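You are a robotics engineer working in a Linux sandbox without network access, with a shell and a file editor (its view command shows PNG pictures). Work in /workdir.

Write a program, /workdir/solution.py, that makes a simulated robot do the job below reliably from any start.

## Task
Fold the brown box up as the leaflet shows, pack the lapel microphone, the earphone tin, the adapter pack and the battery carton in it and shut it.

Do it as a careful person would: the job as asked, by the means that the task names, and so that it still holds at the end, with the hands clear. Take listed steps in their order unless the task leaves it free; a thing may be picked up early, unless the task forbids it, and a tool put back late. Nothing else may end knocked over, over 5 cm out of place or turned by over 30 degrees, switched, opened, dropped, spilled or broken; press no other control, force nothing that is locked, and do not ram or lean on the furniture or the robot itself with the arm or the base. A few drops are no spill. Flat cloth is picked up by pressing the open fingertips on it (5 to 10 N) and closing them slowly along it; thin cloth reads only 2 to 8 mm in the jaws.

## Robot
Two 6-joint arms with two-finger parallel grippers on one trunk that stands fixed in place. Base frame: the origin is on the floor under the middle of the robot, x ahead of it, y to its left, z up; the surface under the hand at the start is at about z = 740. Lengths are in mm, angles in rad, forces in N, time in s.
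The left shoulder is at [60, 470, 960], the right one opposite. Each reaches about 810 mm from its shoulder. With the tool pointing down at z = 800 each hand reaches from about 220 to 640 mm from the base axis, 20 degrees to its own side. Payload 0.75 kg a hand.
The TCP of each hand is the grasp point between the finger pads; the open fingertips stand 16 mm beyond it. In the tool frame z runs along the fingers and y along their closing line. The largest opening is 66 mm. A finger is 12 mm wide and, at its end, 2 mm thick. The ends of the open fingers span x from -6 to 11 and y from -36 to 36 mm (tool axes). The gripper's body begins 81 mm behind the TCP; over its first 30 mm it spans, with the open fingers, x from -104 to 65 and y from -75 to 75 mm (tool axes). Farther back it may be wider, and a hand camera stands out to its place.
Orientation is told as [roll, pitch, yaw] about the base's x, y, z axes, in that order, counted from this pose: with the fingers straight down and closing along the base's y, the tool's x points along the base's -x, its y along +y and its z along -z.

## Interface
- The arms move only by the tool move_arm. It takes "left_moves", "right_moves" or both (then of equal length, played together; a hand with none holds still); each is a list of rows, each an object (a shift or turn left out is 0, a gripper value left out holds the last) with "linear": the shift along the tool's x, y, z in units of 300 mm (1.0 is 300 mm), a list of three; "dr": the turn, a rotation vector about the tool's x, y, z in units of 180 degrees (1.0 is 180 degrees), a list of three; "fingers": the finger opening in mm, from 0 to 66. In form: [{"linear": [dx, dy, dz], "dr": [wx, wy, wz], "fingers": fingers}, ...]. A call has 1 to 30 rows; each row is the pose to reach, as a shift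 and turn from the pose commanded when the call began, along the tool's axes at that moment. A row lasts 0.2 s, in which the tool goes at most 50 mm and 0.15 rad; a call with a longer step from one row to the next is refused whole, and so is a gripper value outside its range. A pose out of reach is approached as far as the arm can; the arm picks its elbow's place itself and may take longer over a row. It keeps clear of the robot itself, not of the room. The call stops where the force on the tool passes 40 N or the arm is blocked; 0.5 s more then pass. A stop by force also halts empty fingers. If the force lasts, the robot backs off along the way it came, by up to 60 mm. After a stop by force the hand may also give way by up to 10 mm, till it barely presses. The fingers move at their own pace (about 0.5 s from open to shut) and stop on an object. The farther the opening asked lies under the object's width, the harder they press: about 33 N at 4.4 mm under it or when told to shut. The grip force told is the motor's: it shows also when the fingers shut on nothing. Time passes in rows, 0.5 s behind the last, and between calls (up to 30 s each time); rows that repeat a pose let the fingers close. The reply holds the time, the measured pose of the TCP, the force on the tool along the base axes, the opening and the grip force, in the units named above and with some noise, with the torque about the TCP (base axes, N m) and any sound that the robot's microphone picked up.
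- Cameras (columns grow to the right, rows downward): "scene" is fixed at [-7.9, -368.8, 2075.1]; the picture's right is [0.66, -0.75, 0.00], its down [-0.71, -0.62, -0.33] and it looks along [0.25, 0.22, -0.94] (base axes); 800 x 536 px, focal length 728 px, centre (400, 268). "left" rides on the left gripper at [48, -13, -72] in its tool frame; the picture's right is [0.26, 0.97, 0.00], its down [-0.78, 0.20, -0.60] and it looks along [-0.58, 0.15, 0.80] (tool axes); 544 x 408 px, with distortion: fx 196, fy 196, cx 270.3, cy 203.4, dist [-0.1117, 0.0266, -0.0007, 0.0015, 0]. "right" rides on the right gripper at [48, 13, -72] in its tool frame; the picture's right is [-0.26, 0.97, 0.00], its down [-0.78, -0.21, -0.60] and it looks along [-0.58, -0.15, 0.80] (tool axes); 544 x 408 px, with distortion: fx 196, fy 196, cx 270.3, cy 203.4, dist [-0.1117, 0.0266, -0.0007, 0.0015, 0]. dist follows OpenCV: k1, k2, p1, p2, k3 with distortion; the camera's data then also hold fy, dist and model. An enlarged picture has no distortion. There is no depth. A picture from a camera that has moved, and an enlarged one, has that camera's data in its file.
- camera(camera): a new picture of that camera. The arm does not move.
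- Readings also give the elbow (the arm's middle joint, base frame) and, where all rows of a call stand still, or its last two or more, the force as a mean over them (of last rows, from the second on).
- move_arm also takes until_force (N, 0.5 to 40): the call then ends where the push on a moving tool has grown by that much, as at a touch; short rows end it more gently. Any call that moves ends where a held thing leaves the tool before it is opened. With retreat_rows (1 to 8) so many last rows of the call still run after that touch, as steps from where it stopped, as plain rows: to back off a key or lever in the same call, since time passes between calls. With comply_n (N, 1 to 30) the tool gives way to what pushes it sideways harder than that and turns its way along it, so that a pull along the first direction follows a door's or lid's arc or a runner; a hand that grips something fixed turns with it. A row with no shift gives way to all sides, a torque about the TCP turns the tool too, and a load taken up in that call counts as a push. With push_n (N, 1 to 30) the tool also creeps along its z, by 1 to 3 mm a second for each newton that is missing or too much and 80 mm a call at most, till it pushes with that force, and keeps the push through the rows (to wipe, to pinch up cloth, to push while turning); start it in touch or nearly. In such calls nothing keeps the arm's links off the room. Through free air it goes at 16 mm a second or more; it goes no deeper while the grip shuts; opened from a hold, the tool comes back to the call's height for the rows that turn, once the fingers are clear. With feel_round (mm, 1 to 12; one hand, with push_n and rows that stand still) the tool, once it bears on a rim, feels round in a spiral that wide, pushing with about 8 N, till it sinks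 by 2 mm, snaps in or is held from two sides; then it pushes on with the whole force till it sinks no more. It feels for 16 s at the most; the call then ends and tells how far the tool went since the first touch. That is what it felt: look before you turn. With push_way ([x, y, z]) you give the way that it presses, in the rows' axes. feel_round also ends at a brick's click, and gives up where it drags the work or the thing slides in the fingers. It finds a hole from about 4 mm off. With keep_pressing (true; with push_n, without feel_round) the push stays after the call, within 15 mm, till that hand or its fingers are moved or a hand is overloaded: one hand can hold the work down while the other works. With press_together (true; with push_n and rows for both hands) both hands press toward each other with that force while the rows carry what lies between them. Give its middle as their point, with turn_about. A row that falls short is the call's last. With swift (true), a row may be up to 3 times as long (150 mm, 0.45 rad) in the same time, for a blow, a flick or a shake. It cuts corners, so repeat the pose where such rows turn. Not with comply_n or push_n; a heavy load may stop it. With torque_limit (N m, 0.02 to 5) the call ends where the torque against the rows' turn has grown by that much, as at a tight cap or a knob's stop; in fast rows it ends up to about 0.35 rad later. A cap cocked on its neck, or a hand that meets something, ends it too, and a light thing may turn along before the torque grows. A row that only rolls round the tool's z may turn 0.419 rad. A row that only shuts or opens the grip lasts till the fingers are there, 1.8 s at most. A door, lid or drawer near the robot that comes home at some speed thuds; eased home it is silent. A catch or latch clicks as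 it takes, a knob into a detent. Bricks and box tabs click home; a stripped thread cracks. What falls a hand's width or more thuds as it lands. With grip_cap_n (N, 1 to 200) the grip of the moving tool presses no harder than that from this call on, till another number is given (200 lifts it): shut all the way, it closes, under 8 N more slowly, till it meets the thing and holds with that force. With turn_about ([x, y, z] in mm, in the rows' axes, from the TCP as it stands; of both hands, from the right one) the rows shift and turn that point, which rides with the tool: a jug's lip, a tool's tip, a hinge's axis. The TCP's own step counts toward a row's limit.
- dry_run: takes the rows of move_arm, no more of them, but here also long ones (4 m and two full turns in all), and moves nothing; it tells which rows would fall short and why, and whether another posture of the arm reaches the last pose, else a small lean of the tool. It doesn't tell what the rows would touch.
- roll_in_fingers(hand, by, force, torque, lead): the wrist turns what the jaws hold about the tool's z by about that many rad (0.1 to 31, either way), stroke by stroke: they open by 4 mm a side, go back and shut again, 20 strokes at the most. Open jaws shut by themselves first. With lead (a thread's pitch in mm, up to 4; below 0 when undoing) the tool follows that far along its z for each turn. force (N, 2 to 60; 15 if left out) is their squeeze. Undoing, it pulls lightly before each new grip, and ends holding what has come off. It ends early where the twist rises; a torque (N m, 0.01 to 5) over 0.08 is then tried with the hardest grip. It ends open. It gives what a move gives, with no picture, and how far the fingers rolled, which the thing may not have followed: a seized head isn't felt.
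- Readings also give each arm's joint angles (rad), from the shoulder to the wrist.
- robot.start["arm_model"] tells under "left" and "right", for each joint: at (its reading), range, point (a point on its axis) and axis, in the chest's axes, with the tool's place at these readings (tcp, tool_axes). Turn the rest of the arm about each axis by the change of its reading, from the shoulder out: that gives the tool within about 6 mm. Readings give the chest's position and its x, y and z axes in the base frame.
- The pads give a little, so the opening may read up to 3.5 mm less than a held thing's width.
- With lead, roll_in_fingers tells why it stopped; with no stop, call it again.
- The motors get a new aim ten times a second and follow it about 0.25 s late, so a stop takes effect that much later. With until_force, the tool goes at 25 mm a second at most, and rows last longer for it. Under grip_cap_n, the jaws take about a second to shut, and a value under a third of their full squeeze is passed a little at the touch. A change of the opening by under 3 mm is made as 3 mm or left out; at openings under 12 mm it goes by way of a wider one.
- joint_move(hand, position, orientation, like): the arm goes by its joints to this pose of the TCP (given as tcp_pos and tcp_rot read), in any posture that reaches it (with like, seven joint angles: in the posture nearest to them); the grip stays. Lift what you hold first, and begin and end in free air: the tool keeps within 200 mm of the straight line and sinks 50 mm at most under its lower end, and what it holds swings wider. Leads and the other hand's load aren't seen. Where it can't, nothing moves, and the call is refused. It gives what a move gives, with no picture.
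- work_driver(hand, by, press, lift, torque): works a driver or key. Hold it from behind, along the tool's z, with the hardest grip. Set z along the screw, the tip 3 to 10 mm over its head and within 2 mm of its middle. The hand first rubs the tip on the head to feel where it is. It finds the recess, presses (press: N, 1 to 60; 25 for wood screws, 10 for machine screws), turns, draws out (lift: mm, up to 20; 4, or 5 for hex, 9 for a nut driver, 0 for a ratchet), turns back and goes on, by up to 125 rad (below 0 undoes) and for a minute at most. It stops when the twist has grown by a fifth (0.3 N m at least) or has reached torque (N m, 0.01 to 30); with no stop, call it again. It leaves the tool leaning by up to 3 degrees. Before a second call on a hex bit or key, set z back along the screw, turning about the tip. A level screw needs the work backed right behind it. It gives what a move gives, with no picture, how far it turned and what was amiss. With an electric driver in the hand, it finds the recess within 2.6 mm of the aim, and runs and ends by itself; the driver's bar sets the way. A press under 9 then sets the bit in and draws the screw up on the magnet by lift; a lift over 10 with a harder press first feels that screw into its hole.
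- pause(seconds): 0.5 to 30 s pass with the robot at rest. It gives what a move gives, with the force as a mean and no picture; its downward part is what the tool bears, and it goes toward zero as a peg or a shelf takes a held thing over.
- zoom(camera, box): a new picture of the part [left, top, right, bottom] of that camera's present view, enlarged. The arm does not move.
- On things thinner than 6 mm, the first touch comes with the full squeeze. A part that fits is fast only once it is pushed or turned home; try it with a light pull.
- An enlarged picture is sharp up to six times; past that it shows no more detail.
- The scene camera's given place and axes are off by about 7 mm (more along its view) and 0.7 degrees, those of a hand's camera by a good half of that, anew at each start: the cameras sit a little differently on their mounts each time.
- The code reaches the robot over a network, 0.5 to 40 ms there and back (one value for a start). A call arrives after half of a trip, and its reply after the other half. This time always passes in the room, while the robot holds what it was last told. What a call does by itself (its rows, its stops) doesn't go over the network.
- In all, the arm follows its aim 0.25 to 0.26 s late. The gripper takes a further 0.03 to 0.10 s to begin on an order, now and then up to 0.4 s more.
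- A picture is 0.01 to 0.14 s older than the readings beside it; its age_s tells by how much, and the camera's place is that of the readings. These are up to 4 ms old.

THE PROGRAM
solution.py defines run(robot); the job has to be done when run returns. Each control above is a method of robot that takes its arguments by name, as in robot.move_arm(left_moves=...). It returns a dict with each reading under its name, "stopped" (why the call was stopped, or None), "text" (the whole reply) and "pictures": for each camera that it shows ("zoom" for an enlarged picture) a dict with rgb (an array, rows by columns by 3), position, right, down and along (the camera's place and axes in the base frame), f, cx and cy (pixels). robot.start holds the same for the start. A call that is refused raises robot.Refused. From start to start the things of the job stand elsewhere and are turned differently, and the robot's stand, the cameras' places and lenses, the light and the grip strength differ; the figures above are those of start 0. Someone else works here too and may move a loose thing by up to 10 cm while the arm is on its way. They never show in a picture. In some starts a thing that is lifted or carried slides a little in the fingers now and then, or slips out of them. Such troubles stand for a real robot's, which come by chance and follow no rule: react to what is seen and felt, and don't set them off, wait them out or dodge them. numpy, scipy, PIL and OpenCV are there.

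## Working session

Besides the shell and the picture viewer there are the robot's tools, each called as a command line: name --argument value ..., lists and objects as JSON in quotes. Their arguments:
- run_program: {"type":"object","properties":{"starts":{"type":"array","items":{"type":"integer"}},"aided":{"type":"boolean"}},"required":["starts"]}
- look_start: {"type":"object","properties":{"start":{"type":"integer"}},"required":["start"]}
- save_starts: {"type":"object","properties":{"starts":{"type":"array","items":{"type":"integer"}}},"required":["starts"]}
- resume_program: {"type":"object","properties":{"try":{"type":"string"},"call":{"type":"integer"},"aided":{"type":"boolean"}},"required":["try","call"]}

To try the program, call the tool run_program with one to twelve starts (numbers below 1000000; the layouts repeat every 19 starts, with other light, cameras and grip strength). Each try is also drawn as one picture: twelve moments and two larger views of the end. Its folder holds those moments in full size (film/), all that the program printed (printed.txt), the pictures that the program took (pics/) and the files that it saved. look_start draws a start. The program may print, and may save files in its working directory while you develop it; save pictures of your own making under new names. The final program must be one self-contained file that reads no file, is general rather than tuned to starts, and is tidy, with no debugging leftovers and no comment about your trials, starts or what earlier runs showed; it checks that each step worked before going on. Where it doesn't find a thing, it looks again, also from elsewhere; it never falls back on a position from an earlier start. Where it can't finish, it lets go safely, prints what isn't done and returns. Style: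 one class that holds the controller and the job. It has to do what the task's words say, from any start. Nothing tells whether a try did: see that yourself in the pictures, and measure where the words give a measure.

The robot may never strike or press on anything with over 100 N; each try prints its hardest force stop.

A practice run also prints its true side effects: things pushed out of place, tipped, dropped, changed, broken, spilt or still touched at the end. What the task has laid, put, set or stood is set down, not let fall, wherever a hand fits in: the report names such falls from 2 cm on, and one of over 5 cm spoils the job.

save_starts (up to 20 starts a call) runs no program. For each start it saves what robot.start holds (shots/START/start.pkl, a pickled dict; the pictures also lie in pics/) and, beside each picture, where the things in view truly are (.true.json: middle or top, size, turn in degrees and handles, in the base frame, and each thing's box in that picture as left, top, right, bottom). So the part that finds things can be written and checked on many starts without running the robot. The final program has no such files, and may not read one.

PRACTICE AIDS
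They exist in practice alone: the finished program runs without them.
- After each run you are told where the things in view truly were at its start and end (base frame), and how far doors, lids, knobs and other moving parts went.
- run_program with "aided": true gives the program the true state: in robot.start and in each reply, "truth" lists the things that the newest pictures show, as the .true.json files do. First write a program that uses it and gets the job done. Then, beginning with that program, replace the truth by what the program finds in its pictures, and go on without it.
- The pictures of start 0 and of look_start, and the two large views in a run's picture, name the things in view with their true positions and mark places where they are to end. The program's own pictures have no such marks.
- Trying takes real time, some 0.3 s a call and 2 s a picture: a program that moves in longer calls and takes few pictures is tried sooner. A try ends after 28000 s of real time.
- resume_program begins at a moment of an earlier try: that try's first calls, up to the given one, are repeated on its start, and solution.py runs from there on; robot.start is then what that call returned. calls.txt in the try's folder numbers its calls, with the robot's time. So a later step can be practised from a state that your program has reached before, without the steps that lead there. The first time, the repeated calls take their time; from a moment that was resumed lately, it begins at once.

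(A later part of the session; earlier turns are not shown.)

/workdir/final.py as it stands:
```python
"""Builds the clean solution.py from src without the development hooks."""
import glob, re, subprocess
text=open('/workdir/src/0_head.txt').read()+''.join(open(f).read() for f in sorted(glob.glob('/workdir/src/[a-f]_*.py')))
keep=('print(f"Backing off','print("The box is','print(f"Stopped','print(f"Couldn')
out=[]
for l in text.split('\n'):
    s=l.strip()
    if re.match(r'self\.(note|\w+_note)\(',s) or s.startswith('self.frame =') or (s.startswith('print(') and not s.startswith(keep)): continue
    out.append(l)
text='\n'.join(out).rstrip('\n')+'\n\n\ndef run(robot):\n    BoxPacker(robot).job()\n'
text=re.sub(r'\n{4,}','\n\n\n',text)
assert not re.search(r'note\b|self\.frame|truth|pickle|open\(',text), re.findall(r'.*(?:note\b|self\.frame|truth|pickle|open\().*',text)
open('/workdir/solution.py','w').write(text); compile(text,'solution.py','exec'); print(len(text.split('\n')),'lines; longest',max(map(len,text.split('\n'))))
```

```bash
cd /workdir && python3 final.py && sed -n 1,420p solution.py
```

```text
1781 lines; longest 168
"""Folds a flat mailer blank into a box, packs four things in it and shuts it.

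All three cameras first look at the flat blank, which gives its place, the cameras' true places and
the errors of the joints' readings. One hand then holds the card down while the other prises each
panel off the table and bends it so far that it springs back to where it belongs. The lid's wings
and flap are creased while the table still backs the lid. After each step a model of the box is
fitted to the scene camera's picture, and the step is repeated unless it has worked.

Lengths are in mm and forces in N; fold angles and hand styles are in degrees, other angles in rad.
"""
import re
from collections import namedtuple
from functools import cache, partial

import cv2
import numpy as np
from scipy.interpolate import interp1d
from scipy.ndimage import gaussian_filter, map_coordinates
from scipy.optimize import least_squares
from scipy.spatial.transform import Rotation

# ---------------------------------------------------------------- rigid motions

DOWN = np.diag([-1.0, 1.0, -1.0])


def rx(a):
    c, s = np.cos(a), np.sin(a)
    return np.array([[1, 0, 0], [0, c, -s], [0, s, c]])


def ry(a):
    c, s = np.cos(a), np.sin(a)
    return np.array([[c, 0, s], [0, 1, 0], [-s, 0, c]])


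def rz(a):
    c, s = np.cos(a), np.sin(a)
    return np.array([[c, -s, 0], [s, c, 0], [0, 0, 1]])


def rotvec(R):
    return Rotation.from_matrix(R).as_rotvec()


def rotmat(w):
    return cv2.Rodrigues(np.asarray(w, float))[0]


def pose(R, p):
    T = np.eye(4)
    T[:3, :3] = R
    T[:3, 3] = p
    return T


def shift(p):
    return pose(np.eye(3), p)


def inv(T):
    return pose(T[:3, :3].T, -T[:3, :3].T @ T[:3, 3])


def carry(T, points):
    return np.asarray(points, float) @ T[:3, :3].T + T[:3, 3]


def unit(v):
    v = np.asarray(v, float)
    return v / np.linalg.norm(v)


def blend(A, B, f):
    turn = rotvec(A[:3, :3].T @ B[:3, :3])
    return pose(A[:3, :3] @ rotmat(f * turn), A[:3, 3] + f * (B[:3, 3] - A[:3, 3]))


def apart(A, B):
    """Distance in mm and angle in rad between two poses."""
    return np.linalg.norm(A[:3, 3] - B[:3, 3]), np.linalg.norm(rotvec(A[:3, :3].T @ B[:3, :3]))


def nudged(T, x):
    """T shifted by x[:3] and turned by x[3:], a turn counting as mm at a lever of 200 mm."""
    return pose(rotmat(x[3:6] / 200) @ T[:3, :3], T[:3, 3] + x[:3])


def spread(values, along):
    """Values in between those of a list, at fractional indices."""
    return interp1d(np.arange(len(values)), np.asarray(values, float), axis=0)(along)


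def yaw_of(T):
    return np.arctan2(T[1, 0], T[0, 0])


# ---------------------------------------------------------------- the arms

HANDS = ("left", "right")
MIRROR = {"left": -1.0, "right": 1.0}
SHOULDER = {"left": np.array([60.0, 470.0, 960.0]), "right": np.array([60.0, -470.0, 960.0])}
UPPER_ARM, FOREARM, WRIST_TO_TCP = np.array([60.0, 0.0, 300.0]), 300.0, 199.7
JOINT_LOW = np.array([-3.05, -1.81, 0.04, -3.05, -1.83, -3.05])
JOINT_HIGH = np.array([3.05, 1.22, 3.10, 3.05, 2.19, 3.05])
TIP = shift([2.5, 0.0, 16.0])          # the middle between the fingertips, from the TCP
HALF_TIP = 5.7                         # half a fingertip's width
FINGER = np.array([[x * (HALF_TIP + 0.3 * s), y, -s] for s in np.arange(0, 60, 0.5)      # its edges, from its tip
                   for x in (-1, 1) for y in (0.105 * s, 2 + 0.443 * s)])
HAND = np.array([[x, s * y, z] for s in (-1, 1) for x, y, z in      # corners of the rail and the cameras, from the fingertips
                 [(-25, 76, -90), (20, 76, -90), (-25, 76, -115), (20, 76, -115), (-107, 25, -119), (-107, 25, -144),
                  (-65, 25, -162), (63, 25, -84), (63, 25, -109)]])
STAND = (180.0, 835.0)                 # x and z of the front top edge of the robot's own stand


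def links(hand, q):
    """Pose of the TCP, and a point on each joint's axis with that axis."""
    s, shoulder = MIRROR[hand], SHOULDER[hand]
    R1 = rz(s * q[0])
    elbow = shoulder + R1 @ ry(q[1]) @ UPPER_ARM
    R3 = R1 @ ry(q[1] + q[2])
    wrist = elbow + FOREARM * R3[:, 2]
    R4 = R3 @ rz(s * q[3])
    R6 = R4 @ ry(q[4]) @ rz(s * q[5])
    points = np.array([shoulder, shoulder, elbow, wrist, wrist, wrist])
    axes = np.array([[0, 0, s], R1[:, 1], R1[:, 1], s * R3[:, 2], R4[:, 1], s * R6[:, 2]])
    return pose(R6, wrist + WRIST_TO_TCP * R6[:, 2]), points, axes


def forward(hand, q):
    return links(hand, q)[0]


def inverse(hand, T):
    """Joint angles for a pose of the TCP (elbow up, wrist unflipped), or None out of reach."""
    s = MIRROR[hand]
    w = T[:3, 3] - WRIST_TO_TCP * T[:3, 2] - SHOULDER[hand]
    upper, crook = np.linalg.norm(UPPER_ARM), np.arctan2(UPPER_ARM[0], UPPER_ARM[2])
    c = (w @ w - upper ** 2 - FOREARM ** 2) / (2 * upper * FOREARM)
    if abs(c) > 1:
        return None
    bend, q1 = np.arccos(c), np.arctan2(w[1], w[0])
    lean = np.arctan2(np.hypot(w[0], w[1]), w[2]) - np.arctan2(FOREARM * np.sin(bend), upper + FOREARM * c)
    M = (rz(q1) @ ry(lean + bend)).T @ T[:3, :3]
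    return np.array([s * q1, lean - crook, bend + crook, s * np.arctan2(M[1, 2], M[0, 2]),
                     np.arccos(np.clip(M[2, 2], -1, 1)), s * np.arctan2(M[2, 1], -M[2, 0])])


def jacobian(hand, q):
    """How the fingertips' middle shifts (mm) with each joint (rad)."""
    T, points, axes = links(hand, q)
    return np.cross(axes, (T @ TIP)[:3, 3] - points).T


def lag(hand, q, way):
    """By how much the joints stay behind their aim, from friction (`way` says where each last
    turned, from -1 to 1) and from the arm's weight."""
    reach = np.linalg.norm((links(hand, q)[1][3] - SHOULDER[hand])[:2]) / 500
    friction = np.array([0.12, 0.2 + 0.66 * reach, 0.4, 0.15, 0.18, 0.17])
    return np.radians(way * friction - [0, 1.05 * reach - 0.55, 0, -0.35 * MIRROR[hand], 0.2, 0])


def ease(hand, tip):
    """How far a pose of the fingertips lies inside the arm's comfortable range; below 0 outside."""
    q = inverse(hand, tip @ inv(TIP))
    if q is None:
        return -30.0 - np.linalg.norm(carry(tip, [0, 0, -WRIST_TO_TCP - TIP[2, 3]]) - SHOULDER[hand]) / 100
    return np.degrees(min((q - JOINT_LOW).min() - 0.12, (JOINT_HIGH - q).min() - 0.12, q[2] - 0.75, q[4] - 0.26))


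def arm_shapes(hand, q):
    """Convex shapes, as lists of points, that hold the upper arm, the forearm and the hand."""
    T, (shoulder, _, elbow, wrist, *_), _ = links(hand, q)
    cube = 45 * (np.indices((2, 2, 2)).reshape(3, -1).T * 2 - 1)
    gripper = carry(T @ TIP, np.r_[1.1 * HAND, cube / [3, 1, 9]])
    return [np.r_[shoulder + 1.5 * cube, elbow + cube], np.r_[elbow + cube, wrist + cube], np.r_[wrist + cube, gripper]]


def aim(lean, heading, roll):
    """Tool axes: the fingers point `lean` degrees off straight down, toward `heading` (degrees
    from +x); with roll 0 they close along y and with roll 90 along x, before the lean."""
    h = np.radians(heading)
    return rotmat(np.radians(lean) * np.array([np.sin(h), -np.cos(h), 0])) @ rz(np.radians(roll)) @ DOWN


# ---------------------------------------------------------------- the blank
# Box frame: origin on the table under the middle of the floor panel, x across the blank and away
# from the robot, y along it toward the lid, z up.

TABLE = 740.0
CARD = 2.8
HALF_OUTLINE = [(76, 355.5), (87.7, 314.8), (93, 314.8), (93, 308), (133.3, 292.2), (133.3, 192.4),
                (122.5, 171.6), (109, 155.3), (99.5, 149.5), (93, 147.6), (93, 141.7), (97, 141.7), (97, 89),
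                (100, 89), (100, 145.2), (134.4, 145.2), (143.8, 126), (143.8, 88.8), (145.6, 88.8),
                (145.6, -88.6), (143.8, -88.6), (143.8, -127.2), (134, -147.2), (100, -147.2), (100, -141),
                (94.2, -141), (90.8, -193.3), (70, -193.3), (69, -196.3), (37.5, -196.3), (36.5, -193.3)]
OUTLINE = np.array(HALF_OUTLINE + [(-x, y) for x, y in HALF_OUTLINE[::-1]])


def mirrored(half):
    return half + [(-x, y) for x, y in half[::-1]]


# Each panel: the panel it hangs on, a point of its crease, the way from there to its free edge
# (degrees from +x) and its corners, all as they lie in the flat blank.
PANELS = {
    "floor": (None, (0, 0), 0, mirrored([(96.5, 91.6), (96.5, -91.6)])),
    "front wall": ("floor", (0, -91.6), -90, mirrored([(98, -91.6), (98, -140.5)])),
    "wall top": ("front wall", (0, -140.5), -90, mirrored([(94.2, -140.5), (94, -147.4)])),
    "inner wall": ("wall top", (0, -147.4), -90, mirrored([(94, -147.4), (90.8, -193.3)])),
    "back wall": ("floor", (0, 91.6), 90, mirrored([(97, 140.5), (97, 91.6)])),
    "lid": ("back wall", (0, 140.5), 90, mirrored([(92.5, 314), (92.5, 140.5)])),
    "flap": ("lid", (0, 314), 90, mirrored([(76, 355.5), (88, 314)])),
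}
ENDS = {"near": -1, "far": 1}
for end, s in ENDS.items():
    for name, parent, crease, way, corners in [
            ("side", "floor", (96.5, 0), 90 - 90 * s, [(145.6, 88.6), (145.6, -88.6), (96.5, -88.6), (96.5, 88.6)]),
            ("front ear", end + " side", (122, -88.3), -90, [(143.8, -88.3), (143.8, -127.2), (134, -147.2), (100, -147.2), (100, -88.3)]),
            ("back ear", end + " side", (122, 88.3), 90, [(134.4, 145.2), (143.8, 126), (143.8, 88.3), (100, 88.3), (100, 145.2)]),
            ("wing", "lid", (92, 227), 90 - 90 * s, [(133.3, 292.2), (133.3, 192.4), (122.5, 171.6), (109, 155.3), (99.5, 149.5), (92, 147.6), (92, 308.4)])]:
        PANELS[f"{end} {name}"] = (parent, (s * crease[0], crease[1]), way, [(s * x, y) for x, y in corners[::s]])


@cache
def crease_of(panel):
    """A crease's frame in the flat blank: x toward the free edge, y along the crease, z up."""
    _, point, way, _ = PANELS[panel]
    return pose(rz(np.radians(way)), [*point, CARD / 2])


def width_of(panel):
    """From a panel's crease to its free edge."""
    return carry(inv(crease_of(panel)), [(x, y, 0) for x, y in PANELS[panel][3]])[:, 0].max()


def folded(angles):
    """For each panel, the motion from the flat blank to where these fold angles (degrees) put it."""
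    motions = {"floor": np.eye(4)}
    for panel, (parent, *_) in PANELS.items():
        if parent:
            crease = crease_of(panel)
            motions[panel] = motions[parent] @ crease @ pose(ry(-np.radians(angles[panel])), 0) @ inv(crease)
    return motions


def outline_samples(step=5.0):
    """Points along the flat blank's rim (box frame) with their outward normals."""
    points, normals = [], []
    for a, b in zip(OUTLINE, np.roll(OUTLINE, -1, 0)):
        length = np.linalg.norm(b - a)
        in_slit = a[0] == b[0] and 96 < abs(a[0]) < 101
        if length > 10 and not in_slit:
            t = (b - a) / length
            for f in np.linspace(3, length - 3, max(int(length / step), 2)):
                points.append([*(a + t * f), 0.0])
                normals.append([-t[1], t[0], 0.0])
    return np.array(points), np.array(normals)


# ---------------------------------------------------------------- pictures


def camera_pose(picture):
    u, _, vt = np.linalg.svd(np.column_stack([picture["right"], picture["down"], picture["along"]]))
    return pose(u @ vt, picture["position"])


def project(picture, camera, points):
    d = (points - camera[:3, 3]) @ camera[:3, :3]
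    z = np.maximum(d[..., 2], 1e-3)
    x, y = d[..., 0] / z, d[..., 1] / z
    if "dist" in picture:
        k1, k2, p1, p2, k3 = picture["dist"]
        r = np.minimum(x * x + y * y, 9)
        g = 1 + r * (k1 + r * (k2 + r * k3))
        x, y = x * g + 2 * p1 * x * y + p2 * (r + 2 * x * x), y * g + p1 * (r + 2 * y * y) + 2 * p2 * x * y
    return np.stack([picture["cx"] + picture["f"] * x, picture["cy"] + picture.get("fy", picture["f"]) * y], -1)


def sample(image, pixels):
    return map_coordinates(image, [pixels[..., 1] - 0.5, pixels[..., 0] - 0.5], order=1, mode="nearest")


def from_above(picture, camera, frame, xs, ys):
    """The picture laid on the xy plane of `frame`: row i is xs[i], column j is ys[j]."""
    x, y = np.meshgrid(xs, ys, indexing="ij")
    px = project(picture, camera, carry(frame, np.stack([x, y, 0 * x], -1))).astype(np.float32) - 0.5
    return cv2.remap(picture["rgb"], px[..., 0], px[..., 1], cv2.INTER_LINEAR)


def warmth(rgb):
    """Red against blue, whatever the brightness: about 0.3 on the card and 0 on the table."""
    a = rgb.astype(np.float32)
    return (a[..., 0] - a[..., 2]) / (a[..., 0] + a[..., 2] + 25)


def search_blank(picture, camera):
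    """Coarse pose of the flat blank on the table, and how well it matches (1 is perfect)."""
    cell = 4.0
    xs, ys = np.arange(-100, 1100, cell), np.arange(-700, 800, cell)
    top = from_above(picture, camera, shift([0, 0, TABLE + CARD]), xs, ys)
    warm = warmth(top)
    lit = top.mean(2) > 45
    warm -= np.median(warm[lit & (abs(xs - 500) < 250)[:, None] & (abs(ys) < 450)[None]].clip(max=0.12))
    score = (np.clip((warm - 0.09) / 0.04, -1, 1) * np.where(lit, 1, 0.3)).astype(np.float32)
    best, mid = (-np.inf,), 100
    for yaw in np.radians(np.arange(-50, 51, 2)):
        shape = np.zeros((2 * mid + 1, 2 * mid + 1), np.uint8)
        cv2.fillPoly(shape, [np.round((OUTLINE @ rz(yaw)[:2, :2].T)[:, ::-1] / cell + mid).astype(np.int32)], 1)
        ring = cv2.dilate(shape, np.ones((9, 9), np.uint8)) - shape
        match = cv2.matchTemplate(score, (shape / shape.sum() - ring / ring.sum()).astype(np.float32), cv2.TM_CCORR)
        i, j = np.unravel_index(match.argmax(), match.shape)
        best = max(best, (match[i, j] / 2, yaw, xs[i + mid], ys[j + mid]))
    return pose(rz(best[1]), [best[2], best[3], TABLE]), best[0]


def fit_rim(picture, camera, trust=0.01):
    """Refines a camera's pose in the box frame on the flat blank's rim; `trust` is how many pixels
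    a shift of the camera by 1 mm counts. Gives the pose and its covariance, or None."""
    points, normals = outline_samples()
    rgb = picture["rgb"].astype(np.float32)
    brown, light = gaussian_filter(rgb[..., 0] - rgb[..., 2], 0.6), rgb.mean(2)
    height, width = light.shape
    x = np.zeros(6)
    for reach in (24, 16, 10, 6, 4, 3, 3):
        T = nudged(camera, x)
        facing = ((T[:3, 3] - points) * normals).sum(1) > 0
        rim = points + np.outer(np.where(facing, 0, CARD), [0, 0, 1])
        px = project(picture, T, rim)
        along = project(picture, T, rim + np.cross(normals, [0, 0, 1])) - px
        n = np.c_[-along[:, 1], along[:, 0]] / (np.linalg.norm(along, axis=1)[:, None] + 1e-9)
        n *= np.sign(((project(picture, T, rim + normals) - px) * n).sum(1))[:, None]
        steps = np.arange(-reach - 3, reach + 3.01, 0.5)
        line = px[:, None] + steps[None, :, None] * n[:, None]
        b, lum = sample(brown, line), sample(light, line)
        fall = (b[:, :-4] - b[:, 4:])[:, 4:-4]
        i, k = np.arange(len(px)), np.clip(fall.argmax(1), 1, fall.shape[1] - 2)
        before, peak, after = fall[i, k - 1], fall[i, k], fall[i, k + 1]
        offset = steps[k + 6] + 0.5 * np.clip(0.5 * (before - after) / np.minimum(before - 2 * peak + after, -1e-6), -1, 1)
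        ok = (px > 4).all(1) & (px < [width - 4, height - 4]).all(1) & ((rim - T[:3, 3]) @ T[:3, 2] > 20)
        ok &= (peak > 8) & (lum[i, k + 12] > 0.55 * lum[i, k]) & (b[i, k + 12] < b[i, k] - 0.2 * lum[i, k])
        if ok.sum() < 30:
            return None
        seen = (px + offset[:, None] * n)[ok]

        def misses(x):
            off = ((project(picture, nudged(camera, x), rim[ok]) - seen) * n[ok]).sum(1)
            return np.r_[off, np.tile(trust * x[:3] / 10, 100), 0.01 * x[3:]]

        fit = least_squares(misses, x, loss="cauchy", f_scale=max(reach / 8, 0.4))
        x = fit.x
    if (abs(fit.fun[:ok.sum()]) < 0.8).mean() < 0.75:
        return None
    return nudged(camera, x), 0.25 * np.linalg.inv(fit.jac.T @ fit.jac)


FINGER_ENDS = [np.array([[-2.8, s * 33.2, 16], [8.4, s * 33.2, 16], [8.4, s * 35, 16]]) for s in (1, -1)]


def fingertip_bounds(pictures, mount):
    """For each open fingertip in a hand camera's view: some directions, and how far it reaches along them."""
    light = np.sort([p["rgb"].mean(2) for p in pictures], axis=0)[-2].astype(np.float32)
    fine = cv2.resize(light, None, fx=4, fy=4, interpolation=cv2.INTER_CUBIC)
    rows, columns = np.indices(fine.shape)
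    bounds = []
    for end in FINGER_ENDS:
        middle = end.mean(0)
        tip, root = project(pictures[0], mount, np.array([middle, middle * [1, 1.1, 0]]))
        near = np.hypot(columns / 4 - tip[0], rows / 4 - tip[1]) < 30
        dark = near & (fine < np.percentile(fine[near], [4, 80]).mean())
        _, labels, stats, _ = cv2.connectedComponentsWithStats(dark.astype(np.uint8))
        finger = labels == 1 + stats[1:, cv2.CC_STAT_AREA].argmax()
        ways = np.array([rz(a)[:2, :2] @ unit(tip - root) for a in np.radians([-50, -25, 0, 25, 50])])
        bounds.append((ways, ((np.c_[columns[finger], rows[finger]] + 0.5) / 4 @ ways.T).max(0)))
    return bounds


def free_strip(picture, camera, box):
    """The table's edge in front of the flat blank and the foot of the leaflet's stand behind it, each as x at y = 0 and a slope."""
    cell = 2.0
    xs, ys = np.arange(120, 900, cell), np.arange(-420, 420, cell)
    light = np.log(from_above(picture, camera, shift([0, 0, TABLE]), xs, ys).mean(2) + 12)
    blank = np.zeros(light.shape, np.uint8)
    corners = carry(box, np.c_[OUTLINE, 0 * OUTLINE[:, 0]])
    cv2.fillPoly(blank, [np.round((corners[:, 1::-1] - [ys[0], xs[0]]) / cell).astype(np.int32)], 1)
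    rise = gaussian_filter(light, (1, 3), order=(1, 0)) * (cv2.dilate(blank, np.ones((7, 7), np.uint8)) == 0)

    def lines(image, starts, span, slopes):
        y = np.arange(*span, 6.0)
        x = starts[:, None, None] + np.outer(slopes, y)
        return map_coordinates(image, [(x - xs[0]) / cell, (0 * x + y - ys[0]) / cell], order=1)

    starts, slopes = np.arange(160, box[0, 3] - 60, cell), np.linspace(-0.06, 0.06, 25)
    i, j = divmod(lines(rise, starts, (-410, 410), slopes).mean(2).argmax(), len(slopes))
    edge = starts[i], slopes[j]
    starts, slopes = np.arange(box[0, 3] + 130, 820, cell), np.linspace(-0.36, 0.36, 73)
    strength = np.percentile(lines(abs(rise), starts, (-120, 170), slopes), 35, axis=2)
    first = np.argmax(strength.max(1) > 0.4 * strength.max())
    i, j = np.unravel_index(strength[first:first + 5].argmax(), (5, len(slopes)))
    return edge, (starts[first + i], slopes[j])
# ---------------------------------------------------------------- the half-folded box in a picture

FOLDS = [panel for panel in PANELS if panel != "floor"]
SLABS = [(panel, corners) for panel, (*_, corners) in PANELS.items()]
SLABS += [("inner wall", [(s * 70, -193), (s * 69, -196.3), (s * 37.5, -196.3), (s * 36.5, -193)][::s]) for s in (1, -1)]


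@cache
def slab_points(step=4.0):
    """The corners of both faces of all slabs, and points along their cut edges with the ways
    these face; each with the number of its slab."""
    corners, cuts = [], []
    flat = [np.float32(outline) for _, outline in SLABS]
    for i, outline in enumerate(flat):
        corners += [(i, x, y, z) for x, y in outline for z in (0, CARD)]
        for a, b in zip(outline, np.roll(outline, -1, 0)):
            out = unit([a[1] - b[1], b[0] - a[0]])
            out *= np.sign(out @ (a - outline.mean(0)))
            count = int(np.linalg.norm(b - a) / step)
```

```bash
cd /workdir && sed -n 420,700p solution.py
```

```text
            count = int(np.linalg.norm(b - a) / step)
            for p in a + np.outer((np.arange(count) + 0.5) / max(count, 1), b - a):
                if all(cv2.pointPolygonTest(other, tuple(p + out), False) < 0 for other in flat):
                    cuts.append((i, *p, CARD / 2, *out, 0))
    return np.array(corners), np.array(cuts)


def on_slabs(motions, rows, columns=slice(1, 4), moved=1):
    """Points or ways listed with the numbers of their slabs, carried by the slabs' motions."""
    M = motions[rows[:, 0].astype(int)]
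    return np.einsum("nij,nj->ni", M[:, :3, :3], rows[:, columns]) + moved * M[:, :3, 3]


def slab_motions(box, angles):
    motions = folded(angles)
    return box @ np.array([motions[panel] for panel, _ in SLABS])


def paint(picture, camera, motions):
    """Which slab (counted from 1) each pixel would show."""
    rows = slab_points()[0]
    corners = on_slabs(motions, rows)
    px = np.round(16 * (project(picture, camera, corners) - 0.5)).astype(np.int32)
    ends = np.searchsorted(rows[:, 0], np.arange(len(SLABS) + 1))
    shown = np.zeros(picture["rgb"].shape[:2], np.uint8)
    for i in np.argsort(np.add.reduceat(corners[:, 2], ends[:-1]) / np.diff(ends)):
        cv2.fillConvexPoly(shown, cv2.convexHull(px[ends[i]:ends[i + 1]]), int(i) + 1, shift=4)
    return shown


def covered(picture, camera, shapes):
    """The pixels that convex shapes, each given by points in the room, would cover."""
    mask = np.zeros(picture["rgb"].shape[:2], np.uint8)
    for points in shapes:
        px = project(picture, camera, np.asarray(points, float)).clip(-9999, 9999)
        cv2.fillConvexPoly(mask, cv2.convexHull(np.round(px).astype(np.int32)), 1)
    return mask > 0


def rays_of(picture, camera, px):
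    """The ways in the room along which pixels look."""
    flat = (px.reshape(-1, 1, 2) - [picture["cx"], picture["cy"]]) / [picture["f"], picture.get("fy", picture["f"])]
    if "dist" in picture:
        flat = cv2.undistortPoints(flat, np.eye(3), np.array(picture["dist"]))
    return flat.reshape(px.shape) @ camera[:3, :2].T + camera[:3, 2]


def at_height(camera, rays, z):
    """The x and y at which a camera's rays come down to a height."""
    return camera[:2, 3] + rays[..., :2] * (camera[2, 3] - z) / np.maximum(-rays[..., 2:], 1e-3)


def card_evidence(rgb, plain, ground, hidden):
    """For each pixel, how much it looks like card (-1 to 1) and like a dark cut edge of it (0 to 1).
    `plain` marks where nothing else is as brown, `ground` the brownish floor of the room among
    that, and `hidden` what the arms cover."""
    warm, light = warmth(cv2.GaussianBlur(rgb, (0, 0), 0.6)), np.log(rgb.mean(2, dtype=np.float32) + 10)
    warm = (warm - np.percentile(warm[plain & ~hidden & (light > 4)], 25)) / 0.1 - 1
    warm = np.where(ground, 1.8 * (warm - 0.4), warm)
    like = np.where((light < 3.2) | (warm > 4), np.minimum(warm, 0), 1.3 * warm).clip(-1, 1)
    dark = cv2.morphologyEx(light, cv2.MORPH_BLACKHAT, cv2.getStructuringElement(cv2.MORPH_ELLIPSE, (7, 7)))
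    dark = np.minimum(cv2.GaussianBlur(dark, (0, 0), 1) / 0.3, 1) * np.clip(2 * cv2.GaussianBlur(like, (0, 0), 1.5) + 0.8, 0, 1)
    like = 0.55 * like + 0.45 * cv2.dilate(like, np.ones((3, 3), np.uint8))      # painted slabs come out half a pixel too wide
    return np.where(hidden, 0, np.where(plain, like, np.minimum(like, -0.05))), np.where(hidden, 0.2, dark)


def likeness(picture, camera, evidence, box, angles):
    """How well a box so placed and folded explains the picture."""
    like, dark = evidence
    motions, cuts = slab_motions(box, angles), slab_points()[1]
    shown = paint(picture, camera, motions)
    points = on_slabs(motions, cuts)
    sight = camera[:3, 3] - points
    facing = (on_slabs(motions, cuts, slice(4, 7), 0) * sight).sum(1) / np.linalg.norm(sight, axis=1)
    px = project(picture, camera, points)
    column, row = np.clip(px, 0, np.array(shown.shape[::-1]) - 1).astype(int).T
    expected = 0.7 * np.maximum(facing, 0) * (shown[row, column] == cuts[:, 0] + 1)
    return cv2.mean(like, shown)[0] * cv2.countNonZero(shown) + 25 * expected @ (sample(dark, px) - expected / 2)


def climb(score, x, moves, steps):
    """Goes uphill along the given moves, in ever smaller steps. Gives the score and the place."""
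    best = score(x)
    for step in steps:
        for _ in range(12):
            before = best
            for move in moves:
                for sign in (step, -step):
                    gone = False
                    while (value := score(x + sign * move)) > best:
                        best, x, gone = value, x + sign * move, True
                    if gone:
                        break
            if best < before + 5:
                break
    return best, x


def fit_box(picture, camera, evidence, box, guesses, loose):
    """The box's pose and fold angles that explain a picture best. Each guess holds all angles, and
    the first is the likeliest. Only the `loose` angles may change; those on which the guesses differ
    are searched for most widely."""
    known, guesses = guesses[0], np.array([[0, 0, 0] + [guess[fold] for fold in loose] for guess in guesses])
    doubtful = np.ptp(guesses, axis=0) > 1
    least = np.array([-70 if fold.endswith(" ear") else -4 for fold in loose])
    middle = carry(box, [0, 70 * np.cos(np.radians(known["back wall"])), 0])

    def unpack(x):
        return shift([*x[:2], 0] + middle) @ pose(rz(x[2] / 150), 0) @ shift(-middle) @ box, {**known, **dict(zip(loose, x[3:]))}

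    def score(x):
        surprise = np.log1p(((x - guesses) / np.where(doubtful, 8, 3))[:, 3:] ** 2).sum(1) + 4 * (np.arange(len(guesses)) > 0)
        return likeness(picture, camera, evidence, *unpack(x)) - 20 * surprise.min() if (x[3:] >= least).all() else -np.inf

    def best(results):
        return max(results, key=lambda result: result[0])[1]

    placing = list(np.eye(3 + len(loose))[:3])
    bends = [{fold: 0.35 if fold in ("back wall", "lid") else 1} for fold in loose]
    bends += [{"back wall": 1, "lid": -1.2}, {"front wall": 1, "wall top": -1}, {"front wall": 1, "wall top": -2}, {"wall top": 2, "inner wall": -2.2}]
    bending = [np.r_[0, 0, 0, [bend.get(fold, 0) for fold in loose]] for bend in bends if set(bend) <= set(loose)]
    starts = [climb(score, guess, placing, (16, 4, 1)) for guess in guesses]
    x = best(starts)
    if doubtful.any():
        tries = np.tile([x, guesses[0]], (50 * min(doubtful.sum(), 3) ** 2, 1))
        tries[:, doubtful] = np.random.default_rng(0).uniform(guesses.min(0) - 12, guesses.max(0) + 12, tries.shape)[:, doubtful]
        tries = [start for _, start in starts] + sorted(tries, key=score)[-3:]
        x = best(climb(score, start, placing + [bend for bend in bending if bend[doubtful].any()], (4, 1.5)) for start in tries)
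    for _ in range(2):
        for i, fold in enumerate(loose):
            tries = np.tile(x, (64, 1))
            tries[1:, 3 + i] = np.linspace(least[i], 120, 63)
            x = max(tries, key=score)
        x = climb(score, x, placing + bending, (2, 1, 0.4))[1]
    return unpack(x)


def misfit(picture, camera, evidence, box, angles):
    """The share of a box's outline along which the picture shows no card inside or card outside."""
    shown = paint(picture, camera, slab_motions(box, angles))
    solid, near, far = (shown > 0).astype(np.uint8), np.ones((7, 7), np.uint8), np.ones((15, 15), np.uint8)
    inside = (cv2.erode(solid, near) > cv2.erode(solid, far)) & (shown != 1)
    outside = cv2.dilate(solid, far) > cv2.dilate(solid, near)
    return ((evidence[0][inside] < -0.5).sum() + (evidence[0][outside] > 0.5).sum()) / (outside.sum() + 1) if outside.any() else 1.0


# ---------------------------------------------------------------- the goods in a picture
# A thing's frame: origin in its middle, x across it, y along it, z up.

# Size, radius of the corners, heights between which the colour is at its widest, colour, place in the box.
Thing = namedtuple("Thing", "size corner flank colour spot")
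GOODS = {"earphone tin": Thing((49, 49, 20), 24.5, (7, 10), "white", (34, 50)),
         "battery carton": Thing((32, 56, 18), 0.5, (-9, 9), "green", (-36, 46)),
         "lapel microphone": Thing((46, 82, 21), 8.0, (-4.5, 4.5), "blue", (34, -26)),
         "adapter pack": Thing((36, 74, 20), 0.5, (-10, 10), "yellow", (-36, -29))}
FOOT = TABLE + 3.5                     # between the heights of the goods' tray and the box's floor


def body(thing, whole=False):
    """Points that span a thing, or what has its colour."""
    half, ways = np.array(thing.size) / 2, np.radians(np.arange(7.5, 360, 15))
    ways = np.c_[np.cos(ways), np.sin(ways)]
    rim = np.sign(ways) * (half[:2] - thing.corner) + thing.corner * ways
    return np.array([(x, y, z) for x, y in rim for z in ((-half[2], half[2]) if whole else thing.flank)])


def jaws_frame(thing, G):
    """A frame in the middle of a thing with x along the way to shut the jaws and y level; and the thing's width that way."""
    across = 0 if abs(G[2, 0]) < 0.7 else 2
    x = G[:3, across]
    if thing.size[0] == thing.size[1]:
        across = 0 if abs(G[2, 2]) > 0.5 else 2
        x = np.eye(3)[0] if lies_flat(G) else G[:3, 2] if across else unit(np.cross([0, 0, 1], G[:3, 2]))
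    x = x if x[0] > 0 else -x
    y = unit(np.cross([0, 0, 1], x))
    return pose(np.column_stack([x, y, np.cross(x, y)]), G[:3, 3]), thing.size[across]


def lies_flat(G):
    return abs(G[2, 2]) > 0.98


def tint(rgb, colour):
    """How strongly each pixel has a colour, and levels at which to part that from the rest."""
    rgb = cv2.GaussianBlur(rgb, (0, 0), 0.7).astype(np.float32)
    grey = rgb[(abs(warmth(rgb) - 0.03) < 0.08) & (rgb.mean(2) > 70)]
    r, g, b = (rgb * np.median(grey) / np.median(grey, axis=0)).transpose(2, 0, 1)
    if colour == "white":
        return np.minimum(r, b), np.linspace(0.8 * np.median(grey), 235, 8)
    more, less, levels = {"blue": (b, r, (0.1, 0.16, 0.24)), "green": (g, np.maximum(r, b), (0.05, 0.09, 0.14)),
                          "yellow": (np.minimum(r, g), b, (0.2, 0.3, 0.42))}[colour]
    return (more - less) / (more + less + 40), levels


def patches(picture, camera, thing):
    """Each patch of a thing's colour and about its size: a first guess at the thing's pose, and
    planes through the camera that enclose the patch."""
    image, levels = tint(picture["rgb"], thing.colour)
    ways = np.radians(np.arange(0, 360, 10))
    ways = np.c_[np.cos(ways), np.sin(ways)]
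    for level in levels:
        mask = (image > level).astype(np.uint8)
        for contour in cv2.findContours(mask, cv2.RETR_LIST, cv2.CHAIN_APPROX_SIMPLE)[0]:
            if cv2.contourArea(contour, oriented=True) > -60:
                continue
            rays = rays_of(picture, camera, cv2.convexHull(contour)[:, 0] + 0.5)
            centre, sides, turn = cv2.minAreaRect(np.float32(at_height(camera, rays, FOOT + 0.7 * thing.size[2])))
            if 0.5 * thing.size[1] < max(sides) < 1.8 * thing.size[1] and min(sides) > 0.4 * thing.size[0]:
                along = unit(rays.mean(0))
                across = np.array([unit(np.cross(along, camera[:3, 1])), unit(np.cross(along, np.cross(along, camera[:3, 1])))])
                reach = (rays @ across.T / (rays @ along)[:, None] @ ways.T).max(0) + 0.3 / picture["f"]
                normals = (ways @ across - np.outer(reach, along)) / np.hypot(1, reach)[:, None]
                yield (pose(rz(np.radians(turn + 90 * (sides[0] > sides[1]))), [*centre, FOOT + thing.size[2] / 2]),
                       np.c_[normals, -normals @ camera[:3, 3]])


def fit_thing(thing, planes, start, free):
    """Moves a thing, by some of the six parts of a nudge, till it touches the planes from inside.
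    Gives how badly it then fits (0 is perfect) and its pose."""
    points, parts = body(thing), np.eye(6)[list(free)] * [1, 1, 1, 6, 6, 6]

    def gaps(x):
        return np.r_[(carry(nudged(start, x @ parts), points) @ planes[:, :3].T).max(0) + planes[:, 3], 0.02 * x]

    fit = least_squares(gaps, np.zeros(len(parts)), loss="cauchy", max_nfev=30)
    return np.log1p((fit.fun[:len(planes)] / 1.5) ** 2).mean(), nudged(start, fit.x @ parts)


def find_thing(picture, camera, thing, near, reach=330):
    """The patch that is most like a thing lying flat, within reach of a place: how badly it fits,
    the thing's pose and the patch's planes. None if there is no such patch."""
    found = [(*fit_thing(thing, planes, start, (0, 1, 5)), planes) for start, planes in patches(picture, camera, thing)
             if np.linalg.norm(start[:2, 3] - near[:2]) < reach]
    return min(found, key=lambda f: f[0] + np.linalg.norm(f[1][:2, 3] - near[:2]) / 400, default=None)
# ---------------------------------------------------------------- the controller and the job

JOINT_STIFFNESS = np.array([90.0, 250.0, 230.0, 45.0, 140.0, 15.0]) * 1000      # N mm a rad
JOINT_ERROR = np.radians([1.2, 0.4, 0.5, 2.0, 1.5, 1.2])
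MOUNT_ERROR = np.array([3.0, 3.0, 6.0, 2.5, 2.5, 2.5])
FRONT = ("front wall", "wall top", "inner wall")
LOCKED = {"front wall": 89.5, "wall top": 80.0, "inner wall": 99.0, "near side": 90.0, "far side": 90.0,
          "near front ear": 89.5, "far front ear": 89.5}
ROLL = [(62, 55, 16), (72, 66, 18), (78, 78, 20), (82, 90, 30), (84, 90, 45), (86, 90, 60), (88, 90, 75)]
PARKED = {hand: pose(aim(0, 0, 0), [300, -520 * MIRROR[hand], 1000]) for hand in HANDS}


class GiveUp(Exception):
    """A step that can't be done."""


class Upset(Exception):
    """Something is not as the step under way took it to be."""


class BoxPacker:
    def __init__(self, robot):
        self.robot = robot
        self.reply = robot.start
        self.scene = robot.start["pictures"]["scene"]
        self.scene_camera = camera_pose(self.scene)
        self.command = {h: self.read_pose(h) for h in HANDS}
        self.wanted = {h: self.read_joints(h) for h in HANDS}
        self.trim = {h: np.zeros(3) for h in HANDS}
        self.way = {h: np.zeros(6) for h in HANDS}
        self.push = {h: np.zeros(3) for h in HANDS}
        self.zero = {h: np.zeros(6) for h in HANDS}
        self.mount = {h: inv(self.read_pose(h)) @ camera_pose(robot.start["pictures"][h]) for h in HANDS}
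        self.told_mount = dict(self.mount)
        self.holder = None
        self.carrying = False
        self.sounds = ""
        self.box = None
        self.table_edge = self.leaflet = None
        self.goods = {}
        self.first_seen = {}
        self.set_down = set()
        self.angle = dict.fromkeys(FOLDS, 0.0)
        self.seen = dict(self.angle)
        self.locked = ()
        self.place = None
```

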